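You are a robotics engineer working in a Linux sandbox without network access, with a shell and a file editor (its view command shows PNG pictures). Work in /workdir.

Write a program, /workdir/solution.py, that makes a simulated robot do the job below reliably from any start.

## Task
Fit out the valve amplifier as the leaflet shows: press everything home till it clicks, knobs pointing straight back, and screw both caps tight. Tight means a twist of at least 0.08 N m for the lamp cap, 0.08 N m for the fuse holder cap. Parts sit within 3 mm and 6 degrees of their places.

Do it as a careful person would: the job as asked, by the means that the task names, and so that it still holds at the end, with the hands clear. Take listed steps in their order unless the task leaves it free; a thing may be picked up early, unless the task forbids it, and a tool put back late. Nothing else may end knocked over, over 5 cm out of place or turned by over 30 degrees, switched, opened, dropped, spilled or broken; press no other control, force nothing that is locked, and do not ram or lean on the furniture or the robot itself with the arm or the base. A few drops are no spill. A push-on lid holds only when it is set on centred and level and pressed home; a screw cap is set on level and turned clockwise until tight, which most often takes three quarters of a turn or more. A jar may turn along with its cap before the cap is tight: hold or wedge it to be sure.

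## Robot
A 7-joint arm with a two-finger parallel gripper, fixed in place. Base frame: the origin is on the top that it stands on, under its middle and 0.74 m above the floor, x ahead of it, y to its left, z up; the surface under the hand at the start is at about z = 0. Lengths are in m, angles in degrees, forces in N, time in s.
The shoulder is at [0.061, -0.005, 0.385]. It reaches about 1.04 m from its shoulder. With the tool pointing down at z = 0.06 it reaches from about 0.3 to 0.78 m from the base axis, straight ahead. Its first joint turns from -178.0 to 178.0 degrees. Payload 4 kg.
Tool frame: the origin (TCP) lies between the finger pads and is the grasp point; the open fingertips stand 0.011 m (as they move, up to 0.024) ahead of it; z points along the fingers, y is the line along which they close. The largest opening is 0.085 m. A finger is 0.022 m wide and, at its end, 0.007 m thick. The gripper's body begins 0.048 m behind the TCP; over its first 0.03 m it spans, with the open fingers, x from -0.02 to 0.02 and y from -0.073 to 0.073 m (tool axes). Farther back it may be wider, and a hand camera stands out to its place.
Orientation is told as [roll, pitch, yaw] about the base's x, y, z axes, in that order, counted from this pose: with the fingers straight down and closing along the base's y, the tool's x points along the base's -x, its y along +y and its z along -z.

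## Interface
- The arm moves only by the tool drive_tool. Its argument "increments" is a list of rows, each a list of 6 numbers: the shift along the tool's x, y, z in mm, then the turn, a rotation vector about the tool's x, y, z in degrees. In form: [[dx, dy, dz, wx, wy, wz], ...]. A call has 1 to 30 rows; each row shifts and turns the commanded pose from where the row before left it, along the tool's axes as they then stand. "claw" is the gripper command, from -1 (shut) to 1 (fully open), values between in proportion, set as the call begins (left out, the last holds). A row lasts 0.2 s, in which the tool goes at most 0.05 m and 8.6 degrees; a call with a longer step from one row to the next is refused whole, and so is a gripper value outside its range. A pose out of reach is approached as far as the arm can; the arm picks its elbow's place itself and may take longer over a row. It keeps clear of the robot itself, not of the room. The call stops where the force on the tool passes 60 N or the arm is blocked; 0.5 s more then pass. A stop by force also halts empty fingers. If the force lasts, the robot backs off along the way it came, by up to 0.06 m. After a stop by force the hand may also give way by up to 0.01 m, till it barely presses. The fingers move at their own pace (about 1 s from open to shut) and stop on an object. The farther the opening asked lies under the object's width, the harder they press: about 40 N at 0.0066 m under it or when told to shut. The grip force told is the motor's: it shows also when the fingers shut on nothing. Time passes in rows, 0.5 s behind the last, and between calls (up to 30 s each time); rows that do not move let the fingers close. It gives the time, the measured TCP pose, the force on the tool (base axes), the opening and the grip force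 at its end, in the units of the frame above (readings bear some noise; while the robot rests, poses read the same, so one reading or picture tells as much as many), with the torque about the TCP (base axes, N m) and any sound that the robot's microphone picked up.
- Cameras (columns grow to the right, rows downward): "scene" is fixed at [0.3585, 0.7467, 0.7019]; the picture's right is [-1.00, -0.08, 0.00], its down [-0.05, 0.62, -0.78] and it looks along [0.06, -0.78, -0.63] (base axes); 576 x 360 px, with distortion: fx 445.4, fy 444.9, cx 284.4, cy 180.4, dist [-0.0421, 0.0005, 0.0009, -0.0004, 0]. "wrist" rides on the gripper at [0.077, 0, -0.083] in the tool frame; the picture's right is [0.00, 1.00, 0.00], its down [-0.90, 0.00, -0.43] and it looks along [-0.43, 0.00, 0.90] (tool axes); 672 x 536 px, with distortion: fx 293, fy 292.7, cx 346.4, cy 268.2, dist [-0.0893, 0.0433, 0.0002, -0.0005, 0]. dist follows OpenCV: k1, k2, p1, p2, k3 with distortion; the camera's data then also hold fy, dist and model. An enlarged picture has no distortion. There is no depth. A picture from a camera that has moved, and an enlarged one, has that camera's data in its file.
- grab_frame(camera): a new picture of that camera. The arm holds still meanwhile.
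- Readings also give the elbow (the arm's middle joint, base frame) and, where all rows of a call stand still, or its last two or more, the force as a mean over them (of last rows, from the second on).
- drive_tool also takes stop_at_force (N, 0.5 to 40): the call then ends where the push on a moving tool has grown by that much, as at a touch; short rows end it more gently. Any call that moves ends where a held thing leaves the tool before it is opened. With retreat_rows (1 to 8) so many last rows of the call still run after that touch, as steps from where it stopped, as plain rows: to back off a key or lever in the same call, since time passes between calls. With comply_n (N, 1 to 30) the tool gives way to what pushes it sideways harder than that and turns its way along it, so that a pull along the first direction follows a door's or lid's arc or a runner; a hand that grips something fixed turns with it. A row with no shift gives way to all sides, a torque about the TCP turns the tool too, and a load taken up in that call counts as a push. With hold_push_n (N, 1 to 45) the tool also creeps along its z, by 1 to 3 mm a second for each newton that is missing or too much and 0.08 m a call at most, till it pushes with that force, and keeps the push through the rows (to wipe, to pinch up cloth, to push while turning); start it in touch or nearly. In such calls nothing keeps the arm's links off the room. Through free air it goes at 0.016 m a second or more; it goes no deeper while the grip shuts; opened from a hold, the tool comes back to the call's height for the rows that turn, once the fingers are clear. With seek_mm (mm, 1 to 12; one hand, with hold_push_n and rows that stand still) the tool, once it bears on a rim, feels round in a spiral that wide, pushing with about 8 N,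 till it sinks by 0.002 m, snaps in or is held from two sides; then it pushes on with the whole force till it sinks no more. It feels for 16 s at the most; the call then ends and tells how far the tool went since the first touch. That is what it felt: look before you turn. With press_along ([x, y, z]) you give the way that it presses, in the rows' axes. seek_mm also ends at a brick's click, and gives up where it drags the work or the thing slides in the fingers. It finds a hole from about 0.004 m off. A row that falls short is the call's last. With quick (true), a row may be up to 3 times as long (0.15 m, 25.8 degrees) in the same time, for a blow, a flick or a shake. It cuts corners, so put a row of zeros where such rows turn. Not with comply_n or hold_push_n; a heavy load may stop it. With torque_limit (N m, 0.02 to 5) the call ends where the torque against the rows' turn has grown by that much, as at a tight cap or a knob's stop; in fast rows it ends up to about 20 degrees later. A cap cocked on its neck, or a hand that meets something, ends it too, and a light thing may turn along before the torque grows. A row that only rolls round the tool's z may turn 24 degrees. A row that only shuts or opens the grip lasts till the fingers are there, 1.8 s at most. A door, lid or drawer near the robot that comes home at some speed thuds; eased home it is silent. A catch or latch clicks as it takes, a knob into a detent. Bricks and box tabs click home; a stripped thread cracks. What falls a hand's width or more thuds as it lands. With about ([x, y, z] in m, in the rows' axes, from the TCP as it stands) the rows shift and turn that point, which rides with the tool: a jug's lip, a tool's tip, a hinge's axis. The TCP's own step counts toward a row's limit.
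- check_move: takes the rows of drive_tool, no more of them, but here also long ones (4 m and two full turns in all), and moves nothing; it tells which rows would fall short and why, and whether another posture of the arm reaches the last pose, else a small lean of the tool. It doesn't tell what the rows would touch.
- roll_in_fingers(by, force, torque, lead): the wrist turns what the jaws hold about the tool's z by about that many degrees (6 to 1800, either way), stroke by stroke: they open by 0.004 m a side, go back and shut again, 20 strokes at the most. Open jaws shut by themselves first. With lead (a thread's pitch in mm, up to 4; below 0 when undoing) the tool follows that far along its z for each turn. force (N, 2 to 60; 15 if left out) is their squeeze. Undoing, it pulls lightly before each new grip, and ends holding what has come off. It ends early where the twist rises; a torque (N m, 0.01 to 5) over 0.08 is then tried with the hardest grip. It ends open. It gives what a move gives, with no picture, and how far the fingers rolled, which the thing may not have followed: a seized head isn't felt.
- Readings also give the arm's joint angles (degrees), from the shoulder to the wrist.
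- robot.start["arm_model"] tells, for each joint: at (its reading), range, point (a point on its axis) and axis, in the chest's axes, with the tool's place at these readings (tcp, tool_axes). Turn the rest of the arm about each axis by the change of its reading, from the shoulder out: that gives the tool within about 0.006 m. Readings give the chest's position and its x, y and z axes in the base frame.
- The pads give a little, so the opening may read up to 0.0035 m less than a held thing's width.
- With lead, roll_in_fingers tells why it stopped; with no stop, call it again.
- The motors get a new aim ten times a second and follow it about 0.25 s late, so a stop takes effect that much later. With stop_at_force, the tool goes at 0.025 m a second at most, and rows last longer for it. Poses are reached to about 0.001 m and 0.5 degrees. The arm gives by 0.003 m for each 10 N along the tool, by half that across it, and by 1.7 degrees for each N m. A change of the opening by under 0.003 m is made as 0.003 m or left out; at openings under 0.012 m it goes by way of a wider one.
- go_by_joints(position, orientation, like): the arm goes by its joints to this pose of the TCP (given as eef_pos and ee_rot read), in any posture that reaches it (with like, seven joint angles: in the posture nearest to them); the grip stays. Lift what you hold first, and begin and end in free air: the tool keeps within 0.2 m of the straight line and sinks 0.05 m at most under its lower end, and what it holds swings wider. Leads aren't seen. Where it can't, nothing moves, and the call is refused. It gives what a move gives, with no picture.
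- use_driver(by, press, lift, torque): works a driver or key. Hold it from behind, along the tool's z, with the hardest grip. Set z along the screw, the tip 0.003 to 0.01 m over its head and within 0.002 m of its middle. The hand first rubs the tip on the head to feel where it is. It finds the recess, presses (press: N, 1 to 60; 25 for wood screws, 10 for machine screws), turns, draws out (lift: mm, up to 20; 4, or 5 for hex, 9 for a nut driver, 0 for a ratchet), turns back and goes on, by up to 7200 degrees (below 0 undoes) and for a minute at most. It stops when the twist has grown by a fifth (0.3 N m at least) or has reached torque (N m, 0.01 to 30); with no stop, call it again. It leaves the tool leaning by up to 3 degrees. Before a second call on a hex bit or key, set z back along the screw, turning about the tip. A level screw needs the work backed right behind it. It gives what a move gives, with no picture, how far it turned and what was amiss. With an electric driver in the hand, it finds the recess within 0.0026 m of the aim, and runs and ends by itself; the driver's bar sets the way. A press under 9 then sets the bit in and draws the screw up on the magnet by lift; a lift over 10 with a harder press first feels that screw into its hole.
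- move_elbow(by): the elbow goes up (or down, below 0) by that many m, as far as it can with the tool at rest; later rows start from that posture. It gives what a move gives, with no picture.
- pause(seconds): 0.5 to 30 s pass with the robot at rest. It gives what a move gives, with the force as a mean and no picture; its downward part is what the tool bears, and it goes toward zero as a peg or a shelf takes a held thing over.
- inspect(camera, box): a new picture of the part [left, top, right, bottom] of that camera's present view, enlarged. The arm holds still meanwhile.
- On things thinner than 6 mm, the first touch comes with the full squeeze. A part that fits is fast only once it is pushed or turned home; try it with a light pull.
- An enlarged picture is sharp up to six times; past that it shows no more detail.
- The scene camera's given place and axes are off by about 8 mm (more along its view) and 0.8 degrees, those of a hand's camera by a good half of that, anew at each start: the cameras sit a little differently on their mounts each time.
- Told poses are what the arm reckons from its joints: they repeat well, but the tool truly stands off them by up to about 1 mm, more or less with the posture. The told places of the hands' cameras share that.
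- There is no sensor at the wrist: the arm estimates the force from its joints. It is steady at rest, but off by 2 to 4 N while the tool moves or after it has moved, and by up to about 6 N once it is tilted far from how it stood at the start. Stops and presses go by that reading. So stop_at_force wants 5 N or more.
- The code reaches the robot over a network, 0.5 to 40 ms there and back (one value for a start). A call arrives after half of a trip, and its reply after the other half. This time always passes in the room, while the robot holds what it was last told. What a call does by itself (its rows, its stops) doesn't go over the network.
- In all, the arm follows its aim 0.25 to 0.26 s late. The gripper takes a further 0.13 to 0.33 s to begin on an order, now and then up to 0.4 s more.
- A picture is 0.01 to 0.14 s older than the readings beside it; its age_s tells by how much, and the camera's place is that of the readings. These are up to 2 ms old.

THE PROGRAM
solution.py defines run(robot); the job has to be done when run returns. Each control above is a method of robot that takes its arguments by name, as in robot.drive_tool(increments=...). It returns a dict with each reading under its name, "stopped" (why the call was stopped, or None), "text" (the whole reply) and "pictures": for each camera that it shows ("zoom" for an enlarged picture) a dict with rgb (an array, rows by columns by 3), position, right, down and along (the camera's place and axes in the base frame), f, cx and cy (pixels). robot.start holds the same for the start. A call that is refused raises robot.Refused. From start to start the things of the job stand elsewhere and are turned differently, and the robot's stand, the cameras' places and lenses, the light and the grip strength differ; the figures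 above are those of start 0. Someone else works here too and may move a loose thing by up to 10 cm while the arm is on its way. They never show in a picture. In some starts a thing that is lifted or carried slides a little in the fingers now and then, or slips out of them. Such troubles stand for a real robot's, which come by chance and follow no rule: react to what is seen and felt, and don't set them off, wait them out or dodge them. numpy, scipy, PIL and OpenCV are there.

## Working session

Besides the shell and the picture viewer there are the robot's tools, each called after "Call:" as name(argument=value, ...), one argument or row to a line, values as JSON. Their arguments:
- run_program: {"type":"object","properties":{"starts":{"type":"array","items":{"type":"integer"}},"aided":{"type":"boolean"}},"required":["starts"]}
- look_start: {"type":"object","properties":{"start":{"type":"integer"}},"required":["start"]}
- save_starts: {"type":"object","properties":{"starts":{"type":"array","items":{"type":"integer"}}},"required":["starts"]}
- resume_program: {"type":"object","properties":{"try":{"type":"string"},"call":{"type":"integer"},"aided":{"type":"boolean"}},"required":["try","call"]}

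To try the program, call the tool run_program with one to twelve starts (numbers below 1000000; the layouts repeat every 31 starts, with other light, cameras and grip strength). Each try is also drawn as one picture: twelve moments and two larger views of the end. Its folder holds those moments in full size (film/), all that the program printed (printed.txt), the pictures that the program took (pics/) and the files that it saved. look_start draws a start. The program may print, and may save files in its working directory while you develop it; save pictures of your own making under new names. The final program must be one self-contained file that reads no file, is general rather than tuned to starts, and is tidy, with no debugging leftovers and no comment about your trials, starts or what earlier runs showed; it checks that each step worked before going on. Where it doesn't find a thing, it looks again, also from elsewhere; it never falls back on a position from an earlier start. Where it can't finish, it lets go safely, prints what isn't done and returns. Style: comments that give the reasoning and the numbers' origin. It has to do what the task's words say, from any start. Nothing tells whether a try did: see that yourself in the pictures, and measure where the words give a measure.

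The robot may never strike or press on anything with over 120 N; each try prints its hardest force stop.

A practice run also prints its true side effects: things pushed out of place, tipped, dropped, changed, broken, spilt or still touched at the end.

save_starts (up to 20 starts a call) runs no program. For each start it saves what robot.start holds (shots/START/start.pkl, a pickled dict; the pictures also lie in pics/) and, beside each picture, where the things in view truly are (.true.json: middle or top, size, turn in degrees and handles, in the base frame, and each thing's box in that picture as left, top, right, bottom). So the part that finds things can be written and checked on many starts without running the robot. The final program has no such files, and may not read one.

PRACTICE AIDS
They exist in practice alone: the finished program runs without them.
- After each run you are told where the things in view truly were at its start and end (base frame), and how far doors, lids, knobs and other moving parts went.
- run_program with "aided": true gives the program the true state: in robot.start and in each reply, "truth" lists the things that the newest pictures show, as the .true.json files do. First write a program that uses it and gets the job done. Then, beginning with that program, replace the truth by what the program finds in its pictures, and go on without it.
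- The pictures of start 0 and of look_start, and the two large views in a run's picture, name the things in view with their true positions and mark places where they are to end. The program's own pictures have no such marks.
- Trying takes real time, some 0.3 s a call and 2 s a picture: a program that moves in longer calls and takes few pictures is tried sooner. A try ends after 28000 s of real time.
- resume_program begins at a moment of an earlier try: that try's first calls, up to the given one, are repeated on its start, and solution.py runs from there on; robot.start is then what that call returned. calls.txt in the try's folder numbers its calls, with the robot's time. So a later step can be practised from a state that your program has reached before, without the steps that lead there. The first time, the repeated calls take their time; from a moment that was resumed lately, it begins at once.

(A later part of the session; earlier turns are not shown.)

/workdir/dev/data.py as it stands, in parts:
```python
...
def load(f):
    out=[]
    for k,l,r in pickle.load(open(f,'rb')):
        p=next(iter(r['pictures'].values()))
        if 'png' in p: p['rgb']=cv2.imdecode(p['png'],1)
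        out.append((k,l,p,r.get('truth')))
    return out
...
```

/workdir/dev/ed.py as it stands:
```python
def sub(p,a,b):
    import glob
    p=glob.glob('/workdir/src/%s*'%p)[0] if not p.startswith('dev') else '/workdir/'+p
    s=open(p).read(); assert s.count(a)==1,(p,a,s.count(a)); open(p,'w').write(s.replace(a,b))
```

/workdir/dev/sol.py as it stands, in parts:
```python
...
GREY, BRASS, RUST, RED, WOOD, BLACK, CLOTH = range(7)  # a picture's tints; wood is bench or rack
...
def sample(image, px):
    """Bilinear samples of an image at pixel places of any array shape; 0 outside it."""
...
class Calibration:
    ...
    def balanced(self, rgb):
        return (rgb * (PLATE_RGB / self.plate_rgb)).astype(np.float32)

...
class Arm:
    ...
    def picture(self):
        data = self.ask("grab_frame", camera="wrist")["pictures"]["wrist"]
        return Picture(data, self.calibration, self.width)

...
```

```bash
cd /workdir/dev; python3 - <<'E'
import pickle,numpy as np,collections
o=pickle.load(open('ends.pkl','rb'))
for hi,w,t in ((85,30,.35),(85,30,.3),(75,30,.3),(70,25,.3)):
    new=collections.defaultdict(float); single=[]
    for r,n,k,way,f,sh,bl,sup,a,b,c in o:
        e=way*f*sh*(t-np.clip((hi-a)/w,0,1)*(1-sup)); new[r,n]+=e; single.append(round(float(e),2))
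    print(hi,t,sorted((round(float(v),2),k) for k,v in new.items())[:6],sorted(single)[:10])
E
python3 - <<'E'
from ed import sub
sub('57','''    """Above 0 if the end that should have the hole looks so, below 0 if it is plain black."""''','''    """Above 0 if the end that should have the hole looks so, below 0 if it is plain and dark."""''')
sub('57','''            black = sample(picture.tints, px[shown])[:, BLACK].mean() / 255
''','''            dark = picture.calibration.darkness(sample(picture.rgb, px[shown])).mean()
''')
sub('57','(0.35 - black * (1 - support))','(0.3 - dark * (1 - support))')
sub('25','''        black = like[..., GREY] * np.clip((85 - self.calibration.balanced(rgb)[..., 1]) / 30, 0, 1)
''','''        black = like[..., GREY] * self.calibration.darkness(rgb)
''')
sub('25','''    def likeness(self, rgb):''','''    def darkness(self, rgb):
        """1 up to a third of the plate's brightness, 0 from half of it on."""
        return np.clip((85 - self.balanced(rgb)[..., 1]) / 30, 0, 1)

    def likeness(self, rgb):''')
E
sed -n '138,303p' ../src/57*; sed -n '/^def along_pointer/,$p' ../src/57* | head -5
```

```text
85 0.35 [(-0.17, ('29:64', 739)), (-0.16, ('28:35', 4442)), (-0.16, ('28:44', 3586)), (0.03, ('26:12', 79)), (0.06, ('24:12', 78)), (0.08, ('24:7', 97))] [-0.17, -0.16, -0.16, -0.01, -0.0, 0.0, 0.01, 0.03, 0.05, 0.05]
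85 0.3 [(-0.2, ('29:64', 739)), (-0.14, ('28:44', 3586)), (-0.13, ('28:35', 4442)), (0.05, ('26:12', 79)), (0.09, ('24:12', 78)), (0.1, ('24:7', 97))] [-0.2, -0.14, -0.13, 0.01, 0.02, 0.02, 0.02, 0.05, 0.06, 0.07]
75 0.3 [(-0.2, ('29:64', 739)), (-0.14, ('28:44', 3586)), (-0.13, ('28:35', 4442)), (0.05, ('26:12', 79)), (0.09, ('24:12', 78)), (0.1, ('24:7', 97))] [-0.2, -0.14, -0.13, 0.01, 0.02, 0.02, 0.02, 0.05, 0.07, 0.07]
70 0.3 [(-0.2, ('29:64', 739)), (-0.14, ('28:44', 3586)), (-0.13, ('28:35', 4442)), (0.05, ('26:12', 79)), (0.09, ('24:12', 78)), (0.1, ('24:7', 97))] [-0.2, -0.14, -0.13, 0.01, 0.02, 0.02, 0.02, 0.04, 0.05, 0.05]
def along_pointer(picture, pose):
    """A knob's pose turned so that x lies along its white line; None if none is seen.
    The line runs up the side and across the top. On the top it shows its own direction, whatever
    the error in the knob's place. But the top may be lost in glare when the line faces the camera."""
    light, eye = picture.tone().mean(-1), unit(pose.local(picture.pose.pos))

    def contrast(lines, across):
        """How much lighter it is just inside both long sides of lines 1.6 mm wide than outside."""
        points = lines[:, None] + np.array([-1.05, -0.55, 0.55, 1.05])[:, None, None] * across[:, None, None]
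        seen = sample(light, picture.project(pose.place(points * MM)))
        return np.sqrt(np.maximum(seen[:, [1, 2]] - seen[:, [0, 3]], 0)).mean(-1).prod(-1)

    def on_top(angles, asides):
        across = heading(angles + 90)
        starts = asides[:, None] * across + UP * (KNOB.length + 0.3)
        return contrast(starts[:, None] + np.arange(2.5, 8.3, 0.25)[:, None] * heading(angles)[:, None], across)

    angles = bearing(eye) + np.arange(-25, 25, 0.2)
    scores = contrast(10.5 * heading(angles)[:, None] + np.outer(np.arange(5, 16, 0.5), UP), heading(angles + 90))
    # Highlights on the flutes score up to 2.1, the line 2.6 or more.
    if scores.max() < 2.3 or abs(angles[scores.argmax()] - bearing(eye)) > 15 or eye[2] > 0.85:
        angles, asides = grid(np.arange(0, 360, 3), np.arange(-1.2, 1.3, 0.15))
        rough = angles[on_top(angles, asides).argmax()]
        angles, asides = grid(rough + np.arange(-12, 12.1, 0.3), np.arange(-1.6, 1.61, 0.04))
        scores = on_top(angles, asides)
        if scores.max() < 0.35 or eye[2] < 0.3:
            return None
    return pose @ Pose(rot=about(UP, angles[scores > 0.9 * scores.max()].mean()))


def sharpest(pictures, point):
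    """The pictures that show a point, the most detailed first."""
    return sorted((p for p in pictures if p.shows(p.project(point))), key=lambda p: p.pixel_size(point))


class TintMap:
    """The tints over a plan of the bench, as the mean of all pictures in which nothing known is
    in the way. A thing shows sharply only in the layer at its own height."""
    STEP = 6 * MM

    def __init__(self, pictures, plan, bench):
        self.pictures, self.plan, self.bench = pictures, plan, bench
        self.ground = bench.ground(np.dstack([plan.xy, 0 * plan.xy[..., 0]]))
        # A fixture's body hides only what is lower. All else that is known is left out altogether.
        bodies = bench.slabs()[1:]
        known = [solid.corners() for solid in bench.things() if isinstance(solid, Rod)]
        known += [leaflet_solid(bench.leaflet, 2).corners()] if bench.leaflet else []
        self.covers = []  # for each pixel, the height below which it shows nothing of use
        for picture in pictures:
            cover = np.full(picture.open.shape, -1, np.float32)
            for box in sorted(bodies, key=lambda box: box.top):
                cover[picture.covered([box.corners()], 0) > 0] = box.top
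            cover[picture.covered(known + [ROBOT_STAND[0].corners()], MM) > 0] = 1
            self.covers.append(cover)
        self.layer = functools.cache(self.layer)

    def layer(self, level):
        """Tints (0 to 1) this many steps above the ground, and how many pictures show each cell."""
        points = np.dstack([self.plan.xy, self.ground + level * self.STEP])
        total, views = 0, 0
        for picture, cover in zip(self.pictures, self.covers):
            px = picture.project(points)
            seen = picture.shows(px) & (sample(cover, px) < points[..., 2] + MM)
            total, views = total + sample(picture.tints, px) * (seen / 255)[..., None], views + seen
        return (total / np.maximum(views, min(1.5, len(self.pictures)))[..., None]).astype(np.float32), views

    def foreign(self, level, breadth):
        """Cells of the bare bench where all pictures show something unknown, at least so broad.
        Deep shade on wood looks like rust."""
        tints, views = self.layer(level)
        cells = ((tints[..., WOOD] + tints[..., RUST] < 0.2) & (views > 1)
                 & (self.ground < self.bench.level + MM))
        disc = cv2.getStructuringElement(cv2.MORPH_ELLIPSE, (int(breadth / self.plan.cell) | 1,) * 2)
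        return cv2.morphologyEx(cells.astype(np.uint8), cv2.MORPH_OPEN, disc)

    def bare(self):
        """The squares in which nothing but the bench top is seen."""
        wood = (self.layer(0)[0][..., WOOD] > 0.6) & (self.ground < self.bench.level + MM)
        squares, hits = np.unique(np.round(self.plan.xy[wood] / SQUARE), axis=0, return_counts=True)
        return set(map(tuple, squares[hits > 0.85 * (SQUARE / self.plan.cell) ** 2]))

    def mean_at(self, points, weights, tint):
        """For each cell, the weighted mean of a tint at these offsets from it."""
        half = int(np.abs(points[:, :2]).max() / self.plan.cell) + 1
        column, row = np.round(points[:, :2] / self.plan.cell).astype(int).T + half
        levels, mean = np.round(points[:, 2] / self.STEP).astype(int), 0
        for level in np.unique(levels):
            kernel = np.zeros((2 * half + 1,) * 2, np.float32)
            np.add.at(kernel, (row, column), weights * (levels == level) / weights.sum())
            mean = mean + cv2.filter2D(self.layer(level)[0][..., tint], -1, kernel,
                                       borderType=cv2.BORDER_CONSTANT)
        return mean

    def match(self, kind, pose):
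        """For each cell, how much it looks like the part in this pose: the right tints on the
        faces that look up, and no grey in a ring around them."""
        points, facing, bands = pose.place(kind.skin[0]), kind.skin[1] @ pose.rot[2], kind.skin[2][:, 0]
        uppermost = points[:, 2] > Part(kind, pose).middle[2]
        shares = [self.mean_at(points[use], facing[use] ** 2, tint)
                  for band, (tint, _, _) in enumerate(kind.bands)
                  if (use := (bands == band) & (facing > 0.5) & uppermost).any()]
        if not shares:
            return np.zeros_like(self.ground)
        rim = np.abs(facing) < 0.3
        around = (points + 4 * MM * kind.skin[1] @ pose.rot.T)[rim & uppermost | rim & Part(kind, pose).lying]
        return np.prod(np.abs(shares), 0) ** (1 / len(shares)) - 0.7 * self.mean_at(around, np.ones(len(around)), GREY)

    def candidates(self, kind, most):
        """Rough poses at the likeliest places for a part: lying, upright or upside down."""
        lying = [Pose([0, 0, kind.radius * MM], about(UP, yaw) @ about(Y, 90.0))
                 @ Pose([0, 0, -kind.length / 2 * MM]) for yaw in np.arange(0, 360, 12.0)]
        found, cluttered = [], cv2.dilate(self.foreign(1, 0.04), np.ones((7, 7)))
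        for poses, count in ((lying, most), ([Pose(), end_for_end(kind, Pose())], most // 2)):
            scores = np.array([self.match(kind, pose) for pose in poses])
            best = scores.max(0) * (1 - 0.4 * cluttered)  # plugs in the cable case look like valves
            low = self.ground < self.bench.level + 0.06  # nothing gets onto a transformer
            cells = self.plan.peaks(low * scores.max(0) - 0.12, kind.radius * MM, 4 * count)
            for cell in sorted(cells, key=lambda cell: -best[cell])[:count]:
                pose = poses[scores[:, cell[0], cell[1]].argmax()]
                found.append((pose.shifted([*self.plan.xy[cell], self.ground[cell]]), best[cell]))
        return found

    def sightings(self, kind, most=5):
        """The candidates for a part after fitting them either way round, best first."""
        others, found = self.bench.things(), []
        for pose, match in self.candidates(kind, most):
            pictures = sharpest(self.pictures, Part(kind, pose).middle)[:6]
            found.append(fit_either_way(pictures, kind, pose, self.bench, others))
            found[-1].tints *= match
        return sorted(found, key=lambda s: -s.score)


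class Clutter:
    """A solid for whatever else lies about: the space that looks foreign from all sides, in three
    layers. That covers the cable case. The cloth is a heap besides, which the hand can throw over:
    in stereo it rises from 40 mm at its hem to 130 mm, at about 45 degrees."""
    LAYERS = ((1, 12 * MM), (3, 26 * MM), (5, 45 * MM))  # TintMap level, and top
    HEM, PEAK = 58 * MM, 140 * MM  # the heap's height 12 mm inside the hem, and its greatest
    BEYOND = np.array([0, 0, 0, 0.2])  # how far each layer, and the heap, may go on past the plan

    def __init__(self, tint_map):
        self.plan, self.level, layers = tint_map.plan, tint_map.bench.level, []
        for level, _ in self.LAYERS:
            layers.append(tint_map.foreign(level, 9 * MM) * (layers[-1] if layers else 1))
        patches = cv2.connectedComponents(layers[-1])[1]
        cloth = np.bincount(patches.ravel(), tint_map.layer(3)[0][..., CLOTH].ravel() - 0.4) > 0
        heap = np.zeros_like(layers[-1])
        if cloth[1:].any():  # folds hide parts of it, hence the hull; the layers tell its hem better
            cv2.fillConvexPoly(heap, cv2.convexHull(cv2.findNonZero(layers[-1] * cloth[patches])), 1)
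            heap = cv2.erode(cv2.dilate(heap, np.ones((9, 9))), np.ones((21, 21)))
        layers.append(heap)
        aside = [cv2.distanceTransform(1 - cells, cv2.DIST_L2, 5) - cv2.distanceTransform(cells, cv2.DIST_L2, 5)
                 for cells in layers]
        self.aside = np.minimum(np.dstack(aside) * np.float32(self.plan.cell), 0.3)

    def distance(self, points):
        index = self.plan.index(points)
        inside = np.clip(index, 0, self.plan.count - 1)
        beyond = norm(index - inside)[..., None] * self.plan.cell - self.BEYOND
        *layers, hem = np.moveaxis(np.maximum(sample(self.aside, inside), np.where(beyond > 0, beyond, -1)), -1, 0)
        height = points[..., 2] - self.level
        heap = np.maximum(outside(hem, height - self.PEAK), (hem + height - self.HEM) / np.sqrt(2))
        return functools.reduce(np.minimum, [outside(aside, height - top)
                                             for aside, (_, top) in zip(layers, self.LAYERS)], heap)


def along_pointer(picture, pose):
    """A knob's pose turned so that x lies along its white line; None if none is seen.
    The line runs up the side and across the top. On the top it shows its own direction, whatever
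    the error in the knob's place. But the top may be lost in glare when the line faces the camera."""
    light, eye = picture.tone().mean(-1), unit(pose.local(picture.pose.pos))
```

```bash
cd /workdir; ls; cat build.sh; wc -l src/*.py
```

```text
build.sh
dev
pics
runs
shots
solution.py
src
start0
view
#!/bin/bash
cd /workdir; cat src/*.py > dev/sol.py; [ "$1" = "-n" ] || cat src/*.py "$@" > solution.py
   167 src/10_geometry.py
   129 src/20_robot.py
   139 src/25_pictures.py
   182 src/30_things.py
   169 src/35_parts.py
   253 src/40_vision.py
   127 src/50_arm.py
    98 src/55_bench.py
   303 src/57_finding.py
   149 src/60_motion.py
   354 src/65_grips.py
   249 src/70_survey.py
   339 src/80_handling.py
   140 src/90_job.py
  2798 total
```

```bash
cd /workdir; cat src/10_geometry.py src/20_robot.py src/25_pictures.py
```

```text
import collections
import contextlib
import functools
import itertools
from dataclasses import dataclass, field

import cv2
import numpy as np
from scipy.spatial.transform import Rotation

MM = 1e-3
X, Y, UP = np.eye(3)
POINTING_DOWN = np.diag([-1.0, 1.0, -1.0])  # the tool's axes at roll = pitch = yaw = 0


class Trouble(Exception):
    """A step did not work out. Around `place`, if given, things may not be as they were."""

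    def __init__(self, what, place=None):
        super().__init__(what)
        self.place = place


class Dropped(Trouble):
    """The part in the hand has slipped out."""


class Hopeless(Exception):
    """The job cannot be finished."""


# --------------------------------------------------------------------------------------
# Geometry. Lengths are in m and angles in degrees, save in tables marked as mm.
# --------------------------------------------------------------------------------------

def dot(a, b):
    return np.einsum("...i,...i->...", a, b)


def norm(v):
    return np.sqrt(dot(v, v))


def unit(v):
    v = np.asarray(v, float)
    return v / np.maximum(norm(v), 1e-12)[..., None]


def apply(rot, v):
    return np.einsum("...ij,...j->...i", rot, v)


def turn(rotvec):
    """Rotation matrices for rotation vectors, in any array shape."""
    rotvec = np.array(rotvec, float)
    flat = Rotation.from_rotvec(rotvec.reshape(-1, 3), degrees=True).as_matrix()
    return flat.reshape(rotvec.shape + (3,))


def about(axis, angle):
    """Rotation matrices about one unit axis, for an array of angles."""
    angle = np.radians(angle)[..., None, None]
    cross = np.cross(np.eye(3), axis)
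    return np.eye(3) + np.sin(angle) * cross + (1 - np.cos(angle)) * (cross @ cross)


def rotvec_of(rot):
    return Rotation.from_matrix(rot).as_rotvec(degrees=True)


def heading(angle):
    a = np.radians(angle)
    return np.stack([np.cos(a), np.sin(a), 0 * a], -1)


def bearing(v):
    v = np.asarray(v)
    return np.degrees(np.arctan2(v[..., 1], v[..., 0]))


def wrap(angle):
    return (angle + 180) % 360 - 180


def angle_between(a, b):
    return np.degrees(np.arccos(np.clip(dot(unit(a), unit(b)), -1, 1)))


def frame_along(axis):
    """Axes whose z is `axis`; x and y stay as near the base's as a plain tilt leaves them."""
    side = np.cross(UP, axis)
    side = np.where(norm(side)[..., None] < 1e-9, X, side)
    return turn(unit(side) * angle_between(UP, axis)[..., None])


def least_turn(a, b):
    """The smallest rotation that takes one direction into another."""
    return turn(unit(np.cross(a, b)) * angle_between(a, b))


def grid(*axes):
    """All combinations of the given values, one flat array for each argument."""
    return [a.ravel() for a in np.meshgrid(*[np.asarray(a, float) for a in axes], indexing="ij")]


class Pose:
    """A place and its axes, or an array of them."""

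    def __init__(self, pos=(0, 0, 0), rot=np.eye(3)):
        pos, rot = np.asarray(pos, float), np.asarray(rot, float)
        shape = np.broadcast_shapes(pos.shape[:-1], rot.shape[:-2])
        self.pos = np.broadcast_to(pos, shape + (3,))
        self.rot = np.broadcast_to(rot, shape + (3, 3))

    def __matmul__(self, other):
        return Pose(self.pos + apply(self.rot, other.pos), self.rot @ other.rot)

    def __getitem__(self, index):
        return Pose(self.pos[index], self.rot[index])

    def __len__(self):
        return len(self.pos)

    def __bool__(self):
        return True

    @property
    def axis(self):
        return self.rot[..., 2]

    @property
    def yaw(self):
        return bearing(self.rot[..., 0])

    def inverse(self):
        back = np.swapaxes(self.rot, -1, -2)
        return Pose(-apply(back, self.pos), back)

    def shifted(self, by):
        return Pose(self.pos + by, self.rot)

    def turned(self, rot, pivot):
        return Pose(pivot + apply(rot, self.pos - pivot), rot @ self.rot)

    def place(self, points):
        """Points given in these axes, in the outer ones (for an array of poses: pose by point)."""
        points = np.asarray(points, float)
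        pos = self.pos if points.ndim == 1 else self.pos[..., None, :]
        return points @ np.swapaxes(self.rot, -1, -2) + pos

    def local(self, points):
        return (points - self.pos) @ self.rot

    def toward(self, other, share):
        """Poses at these shares of the straight way to another pose."""
        share = np.asarray(share, float)[..., None]
        return Pose(self.pos + share * (other.pos - self.pos),
                    self.rot @ turn(share * rotvec_of(self.rot.T @ other.rot)))


HALF_TURN = Pose(rot=about(UP, 180.0))


def level_pose(x, y, z, yaw):
    return Pose(np.stack(np.broadcast_arrays(x, y, z), -1), about(UP, yaw))


# --------------------------------------------------------------------------------------
# The arm's links and the hand's shape
# --------------------------------------------------------------------------------------

# Link lengths and sideways offsets follow from the joint axes in robot.start["arm_model"].
SHOULDER = np.array([0.060, 0.0, 0.385])
UPPER_ARM, FOREARM, WRIST_TO_TCP = 0.4208, 0.3143, 0.3098
SHOULDER_ASIDE, ELBOW_ASIDE = -0.0118, 0.0128
# The joints' ranges, less some room for corrections. The elbow (joint 4, 145 degrees) keeps
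# the wrist 0.245 m from the shoulder, so places near the base need a leaning tool.
JOINT_LIMIT = np.array([150, 118, 165, 142, 160, 110, 165])
BEFORE_POST = 106  # joint 1: any farther to the left, the arm gets behind the post on its foot plate


def tool_pose(q):
    """The tool's pose at these joint angles."""
    q = np.moveaxis(np.asarray(q, float), -1, 0)
    shoulder = about(UP, q[0]) @ about(Y, q[1])
    upper = shoulder @ about(UP, -q[2])
    fore = upper @ about(Y, q[3])
    rot = fore @ about(UP, -q[4]) @ about(Y, q[5]) @ about(UP, 180 - q[6])
    return Pose(SHOULDER + SHOULDER_ASIDE * shoulder[..., 1] + upper @ [0, ELBOW_ASIDE, UPPER_ARM]
                + FOREARM * fore[..., 2] + WRIST_TO_TCP * rot[..., 2], rot)


def all_postures(tool, swivels):
    """Joint angles for tool poses: (pose, choice, joint), with joint 3 at each of `swivels` and
    the wrist bent either way; and how awkward each is (infinite where it is out of range)."""
    wrist = (tool.pos - WRIST_TO_TCP * tool.axis - SHOULDER)[..., None, :]
    s3, c3 = np.sin(np.radians(swivels)), np.cos(np.radians(swivels))
    # The wrist's distance from the shoulder is a * cos(q4) + b * sin(q4) + a constant.
    a, b = 2 * UPPER_ARM * FOREARM, -2 * SHOULDER_ASIDE * FOREARM * s3
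    rest = (dot(wrist, wrist) - UPPER_ARM ** 2 - FOREARM ** 2 - SHOULDER_ASIDE ** 2
            - ELBOW_ASIDE ** 2 - 2 * SHOULDER_ASIDE * ELBOW_ASIDE * c3)
    q4 = np.arctan2(b, a) + np.arccos(np.clip(rest / np.hypot(a, b), -1, 1))
    ahead = FOREARM * np.sin(q4) * c3 + ELBOW_ASIDE * s3
    aside = SHOULDER_ASIDE + ELBOW_ASIDE * c3 - FOREARM * np.sin(q4) * s3
    out = np.sqrt(np.maximum(dot(wrist[..., :2], wrist[..., :2]) - aside ** 2, 0))
    q1 = bearing(wrist) - np.degrees(np.arctan2(aside, out))
    q2 = np.degrees(np.arctan2(out, wrist[..., 2])
                    - np.arctan2(ahead, UPPER_ARM + FOREARM * np.cos(q4)))
    q3, q4 = swivels + 0 * q4, np.degrees(q4)
    fore = about(UP, q1) @ about(Y, q2) @ about(UP, -q3) @ about(Y, q4)
    m = np.swapaxes(fore, -1, -2) @ tool.rot[..., None, :, :]
    q5, q6 = -bearing(m[..., 2]), angle_between(m[..., 2], UP)
    q7 = 180 - np.degrees(np.arctan2(m[..., 2, 1], -m[..., 2, 0]))
    q = wrap(np.concatenate([np.stack([q1, q2, q3, q4, q5, q6, q7], -1),
                             np.stack([q1, q2, q3, q4, q5 + 180, -q6, q7 + 180], -1)], -2))
    # A straight wrist is harmless while joint 6 can still pitch the tool (joint 5 near 0).
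    nimble = np.hypot(np.sin(np.radians(q[..., 5])), 0.4 * np.cos(np.radians(q[..., 4])))
    room = JOINT_LIMIT - np.abs(q)
    cost = ((q[..., 2] / 40) ** 2 + (q[..., 4] / 110) ** 2 + 4 * np.maximum(0, 0.4 - nimble)
            # Rows rarely bend the wrist backward by much, nor backward and aside at once.
            + (np.minimum(q[..., 5] + 30, 0) / 50) ** 2 + (q[..., 5] < 0) * (q[..., 4] / 65) ** 2
            + (np.maximum(0, 1 - room[..., 3:] / [6, 25, 25, 25]) ** 2).sum(-1))
    fine = ((room > 0).all(-1) & (q[..., 0] < BEFORE_POST) & (q[..., 3] > 15) & (nimble > 0.2)
            & (np.tile(out, 2) > 0.05))
    return q, np.where(fine, cost, np.inf)


def posture(tool, near=None):
    """The handiest joint angles for tool poses, and their cost; `near` favours like angles."""
    q, cost = all_postures(tool, np.array([0, 5, -5, 11, -11, 19, -19, 29, -29, 41, -41, 55, -55.]))
    if near is not None:
        cost = cost + norm((q - near) * [1, 1, 1, 1, 1, 1, 0.4]) / 60
    best = cost.argmin(-1)[..., None]
    return (np.take_along_axis(q, best[..., None], -2)[..., 0, :],
            np.take_along_axis(cost, best, -1)[..., 0])


def tip_reach(width):
    """How far the fingertips stand ahead of the TCP: they swing on links 57.5 mm long, which
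    gives the 11 mm (open) to 24 mm (nearly shut) that the robot's description names."""
    return np.sqrt(0.0575 ** 2 - (width / 2 - 0.0057) ** 2) - 0.033


def hand_blocks(width):
    """The hand as convex blocks: (corners in the tool's frame, spacing of test points).
    Sizes in mm, from the robot's description and from pictures of the hand."""
    gap, tip = width / 2 / MM, tip_reach(width) / MM
    swing = np.arcsin(37 / 57.5) - np.arcsin((gap - 5.7) / 57.5)
    knuckle_y, knuckle_z = 30.6 + 31.8 * np.cos(swing - 0.13), -83.5 + 31.8 * np.sin(swing - 0.13)
    finger = [  # two cross-sections each: (half width in x, least y, greatest y, z); spacing
        ((11, gap, gap + 7, tip), (11, gap, gap + 7.5, tip - 11), 3.7),
        ((11, gap, gap + 12, tip - 11), (11, gap, gap + 15, tip - 34), 6),
        ((14, gap, gap + 17, tip - 34), (14, gap + 2, gap + 31, tip - 46), 8),
        ((20, gap + 1, gap + 14, tip - 41), (20, 6, 22, -78), 11),
        ((14, gap + 18, gap + 31, tip - 48), (14, knuckle_y - 7, knuckle_y + 9, knuckle_z - 6), 11)]
    blocks = []
    for (near, far, spacing), side in itertools.product(finger, (1, -1)):
        blocks.append(([(x * half, side * y, z) for half, low, high, z in (near, far)
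                        for y in (low, high) for x in (-1, 1)], spacing))
    for (xs, ys, zs), spacing in [
            (((-20, 20), (-42, 42), (-62, -90)), 13),     # palm
            (((-36, 36), (-38, 38), (-80, -140)), 16),    # the gripper's round base
            (((-54, -36), (-16, 16), (-84, -120)), 12),   # plug opposite the camera
            (((36, 66), (-8, 8), (-88, -118)), 14),       # camera's bracket
            (((62, 99), (-15, 15), (-76, -113)), 12),     # camera
            (((36, 76), (-47, 47), (-140, -182)), 20)]:   # housing on the wrist
        blocks.append(([(x, y, z) for z in zs for y in ys for x in xs], spacing))
    return [(np.array(corners, float) * MM, spacing * MM) for corners, spacing in blocks]


def clustered(balls, size=20):
    """Balls (x, y, z, radius) in compact groups of equal size, by halving again and again."""
    if len(balls) <= size:
        return np.resize(balls, (1, size, 4))
    balls = balls[balls[:, np.ptp(balls[:, :3], axis=0).argmax()].argsort()]
    half = size * -(-len(balls) // (2 * size))
    return np.concatenate([clustered(balls[:half], size), clustered(balls[half:], size)])


@functools.lru_cache(64)
def hand_balls(width):
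    """Groups of balls that cover the hand and the wrist, for tests of clearance.
    Coarser blocks get larger balls, so that nothing slips through between them."""
    balls = []
    for corners, spacing in hand_blocks(width):
        cube = corners.reshape(2, 2, 2, 3)
        counts = [int(np.ceil(norm(np.diff(cube, axis=k)).max() / spacing)) + 1 for k in range(3)]
        shares = np.stack(grid(*[np.linspace(0, 1, n) for n in counts]), -1)
        shares = shares[((shares == 0) | (shares == 1)).any(1)]
        weights = [np.stack([1 - s, s], -1) for s in shares.T]
        points = np.einsum("na,nb,nc,abcd->nd", *weights, cube)
        balls.append(np.c_[points, np.full(len(points), max(0, spacing - 4 * MM) / 4)])
    wrist = [(0, 0, -z, 0.048) for z in np.arange(0.16, 0.28, 0.025)] + [(0, 0, -WRIST_TO_TCP, 0.075)]
    return np.concatenate([clustered(np.vstack(balls)), clustered(np.array(wrist))])


# --------------------------------------------------------------------------------------
# Pictures
# --------------------------------------------------------------------------------------

# Colours are judged after the chassis's cream plate has been balanced to PLATE_RGB. A hue is
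# 100 * log(red / green) and 100 * log(blue / green); shade moves it along the line given here.
PLATE_RGB = np.array([175, 170, 137])
HUES = {"grey": ((-7, 4), (5, -12)), "brass": ((10, -62), (38, -160)), "rust": ((40, -42), (55, -65)),
        "red": ((75, 0), (170, 0)), "bench": ((13, -32), (40, -88)), "rack": ((18, -19), (33, -48)),
        "felt": ((-19, -22), (-45, -17)), "cloth": ((-21, 24), (-65, 70)),
        "maroon": ((28, 0), (55, -15)), "plate": ((3, -24), (8, -32))}
GREY, BRASS, RUST, RED, WOOD, BLACK, CLOTH = range(7)  # a picture's tints; wood is bench or rack
HUE_RANGE = 170


@functools.cache
def hue_table():
    """For each hue, how like it is to each of HUES (0 to 1)."""
    steps = np.arange(-HUE_RANGE, HUE_RANGE + 1)
    hues = np.stack(np.meshgrid(steps, steps, indexing="ij"), -1)[:, :, None]
    start, end = np.moveaxis(np.array(list(HUES.values()), float), 1, 0)
    share = np.clip(dot(hues - start, end - start) / dot(end - start, end - start), 0, 1)
    likeness = np.exp(-norm(hues - start - share[..., None] * (end - start)) / 3)
    return (likeness / likeness.sum(-1, keepdims=True)).astype(np.float32)


def sample(image, px):
    """Bilinear samples of an image at pixel places of any array shape; 0 outside it."""
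    flat = px.reshape(-1, 2).astype(np.float32)
    padded = np.zeros((-(-max(len(flat), 1) // 256) * 256, 2), np.float32)
    padded[:len(flat)] = flat
    values = cv2.remap(image, padded.reshape(-1, 256, 2), None, cv2.INTER_LINEAR)
    return values.reshape(len(padded), -1)[:len(flat)].reshape(px.shape[:-1] + image.shape[2:])


def told_pose(data):
    """A camera's pose as its picture's data tell it. Its axes are right, down and along."""
    axes = np.stack([data["right"], data["down"], data["along"]], -1)
    return Pose(data["position"], Rotation.from_matrix(axes).as_matrix())


@dataclass
class Calibration:
    mount: Pose                                      # the told camera pose in the tool's frame
    mount_error: Pose = field(default_factory=Pose)  # takes the told camera pose to the true one
    plate_rgb: tuple = tuple(PLATE_RGB)              # the plate's colour in today's light

    def balanced(self, rgb):
        return (rgb * (PLATE_RGB / self.plate_rgb)).astype(np.float32)

    def darkness(self, rgb):
        """1 up to a third of the plate's brightness, 0 from half of it on."""
        return np.clip((85 - self.balanced(rgb)[..., 1]) / 30, 0, 1)

    def likeness(self, rgb):
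        """How like each of HUES these colours are."""
        logs = 100 * np.log(self.balanced(rgb) + 5)  # the 5 keeps grain from colouring dark places
        red, blue = (np.clip(logs[..., k] - logs[..., 1], -HUE_RANGE, HUE_RANGE).round().astype(int)
                     for k in (0, 2))
        return hue_table()[red + HUE_RANGE, blue + HUE_RANGE]


class Picture:
    """A picture from the wrist camera, taken with the fingers `width` apart. What it shows
    within `margin` of the fingers is not used."""

    def __init__(self, data, calibration, width, margin=3 * MM):
        self.rgb, self.calibration = np.asarray(data["rgb"]), calibration
        self.told = told_pose(data)
        self.tool = self.told @ calibration.mount.inverse()
        self.focal = np.array([data["f"], data.get("fy", data["f"])])
        self.centre = np.array([data["cx"], data["cy"]]) - 0.5  # told from the pixels' corners
        self.dist = np.array(data.get("dist", np.zeros(5)), float)
        self.size = np.array(self.rgb.shape[1::-1])
        hand = self.covered([self.tool.place(corners) for corners, _ in hand_blocks(width)[:12]], margin)
        self.open = np.pad(255 * (1 - hand)[4:-4, 4:-4], 4)
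        tone = self.tone()
        dx, dy = (cv2.Sobel(tone, -1, *order, scale=1 / 8) for order in ((1, 0), (0, 1)))
        self.tensor = np.dstack([dot(dx, dx), dot(dx, dy), dot(dy, dy)])
        self.grain = max(float(np.median(np.sqrt(self.tensor[..., 0] + self.tensor[..., 2]))), 0.03)

    @property
    def pose(self):
        return self.told @ self.calibration.mount_error

    def tone(self):
        """The square root of the brightness, which evens out edges in shade and in glare."""
        return cv2.GaussianBlur(np.sqrt(self.rgb.astype(np.float32)), (0, 0), 0.7)

    def tints(self):
        """For each pixel, how much it has of each tint (0 to 255)."""
        rgb = cv2.GaussianBlur(self.rgb.astype(np.float32), (0, 0), 0.8)
        like = self.calibration.likeness(rgb)
        black = like[..., GREY] * self.calibration.darkness(rgb)
        bench, rack, cloth = (like[..., list(HUES).index(hue)] for hue in ("bench", "rack", "cloth"))
        return (255 * np.dstack([like[..., :WOOD], bench + rack, black, cloth])).astype(np.uint8)

    def cloth(self):
        """The pixels that show the cloth, but for a border of two."""
        smooth = cv2.GaussianBlur(self.tints[..., CLOTH], (0, 0), 1.3)
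        return cv2.erode((smooth > 165).astype(np.uint8), np.ones((5, 5)))

    def veiled(self, points):
        """Which of these points of a part have the cloth in front of them."""
        return sample(self.cloth, self.project(points)) > 0

    def project(self, points, pose=None):
        local = (pose or self.pose).local(points)
        xy = np.clip(local[..., :2] / np.maximum(local[..., 2:], 1e-3), -3, 3)
        if self.dist.any():
            k1, k2, p1, p2 = self.dist[:4]
            r2 = np.minimum(dot(xy, xy), 3)[..., None]
            xy = xy * (1 + k1 * r2 + k2 * r2 ** 2 + 2 * (xy @ [p2, p1])[..., None]) + r2 * [p2, p1]
        return xy * self.focal + self.centre

    def pixel_size(self, point):
        return self.pose.local(point)[..., 2] / self.focal[0]

    def covered(self, bodies, margin):
        """Which pixels show one of these convex bodies, each given by its corners."""
        mask = np.zeros(self.rgb.shape[:2], np.uint8)
        for corners in bodies:
            points = (corners[:, None] + margin * np.vstack([np.eye(3), -np.eye(3)])).reshape(-1, 3)
            px = self.project(points[self.pose.local(points)[:, 2] > 5 * MM])
            if len(px) > 2:
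                cv2.fillConvexPoly(mask, cv2.convexHull(px.round().astype(np.int32)), 1)
        return mask

    def shows(self, px):
        return sample(self.open, px) == 255

    def colours(self, points):
        """The colours of those points that lie in the picture."""
        px = self.project(points)
        return sample(self.rgb, px[self.shows(px)])
```

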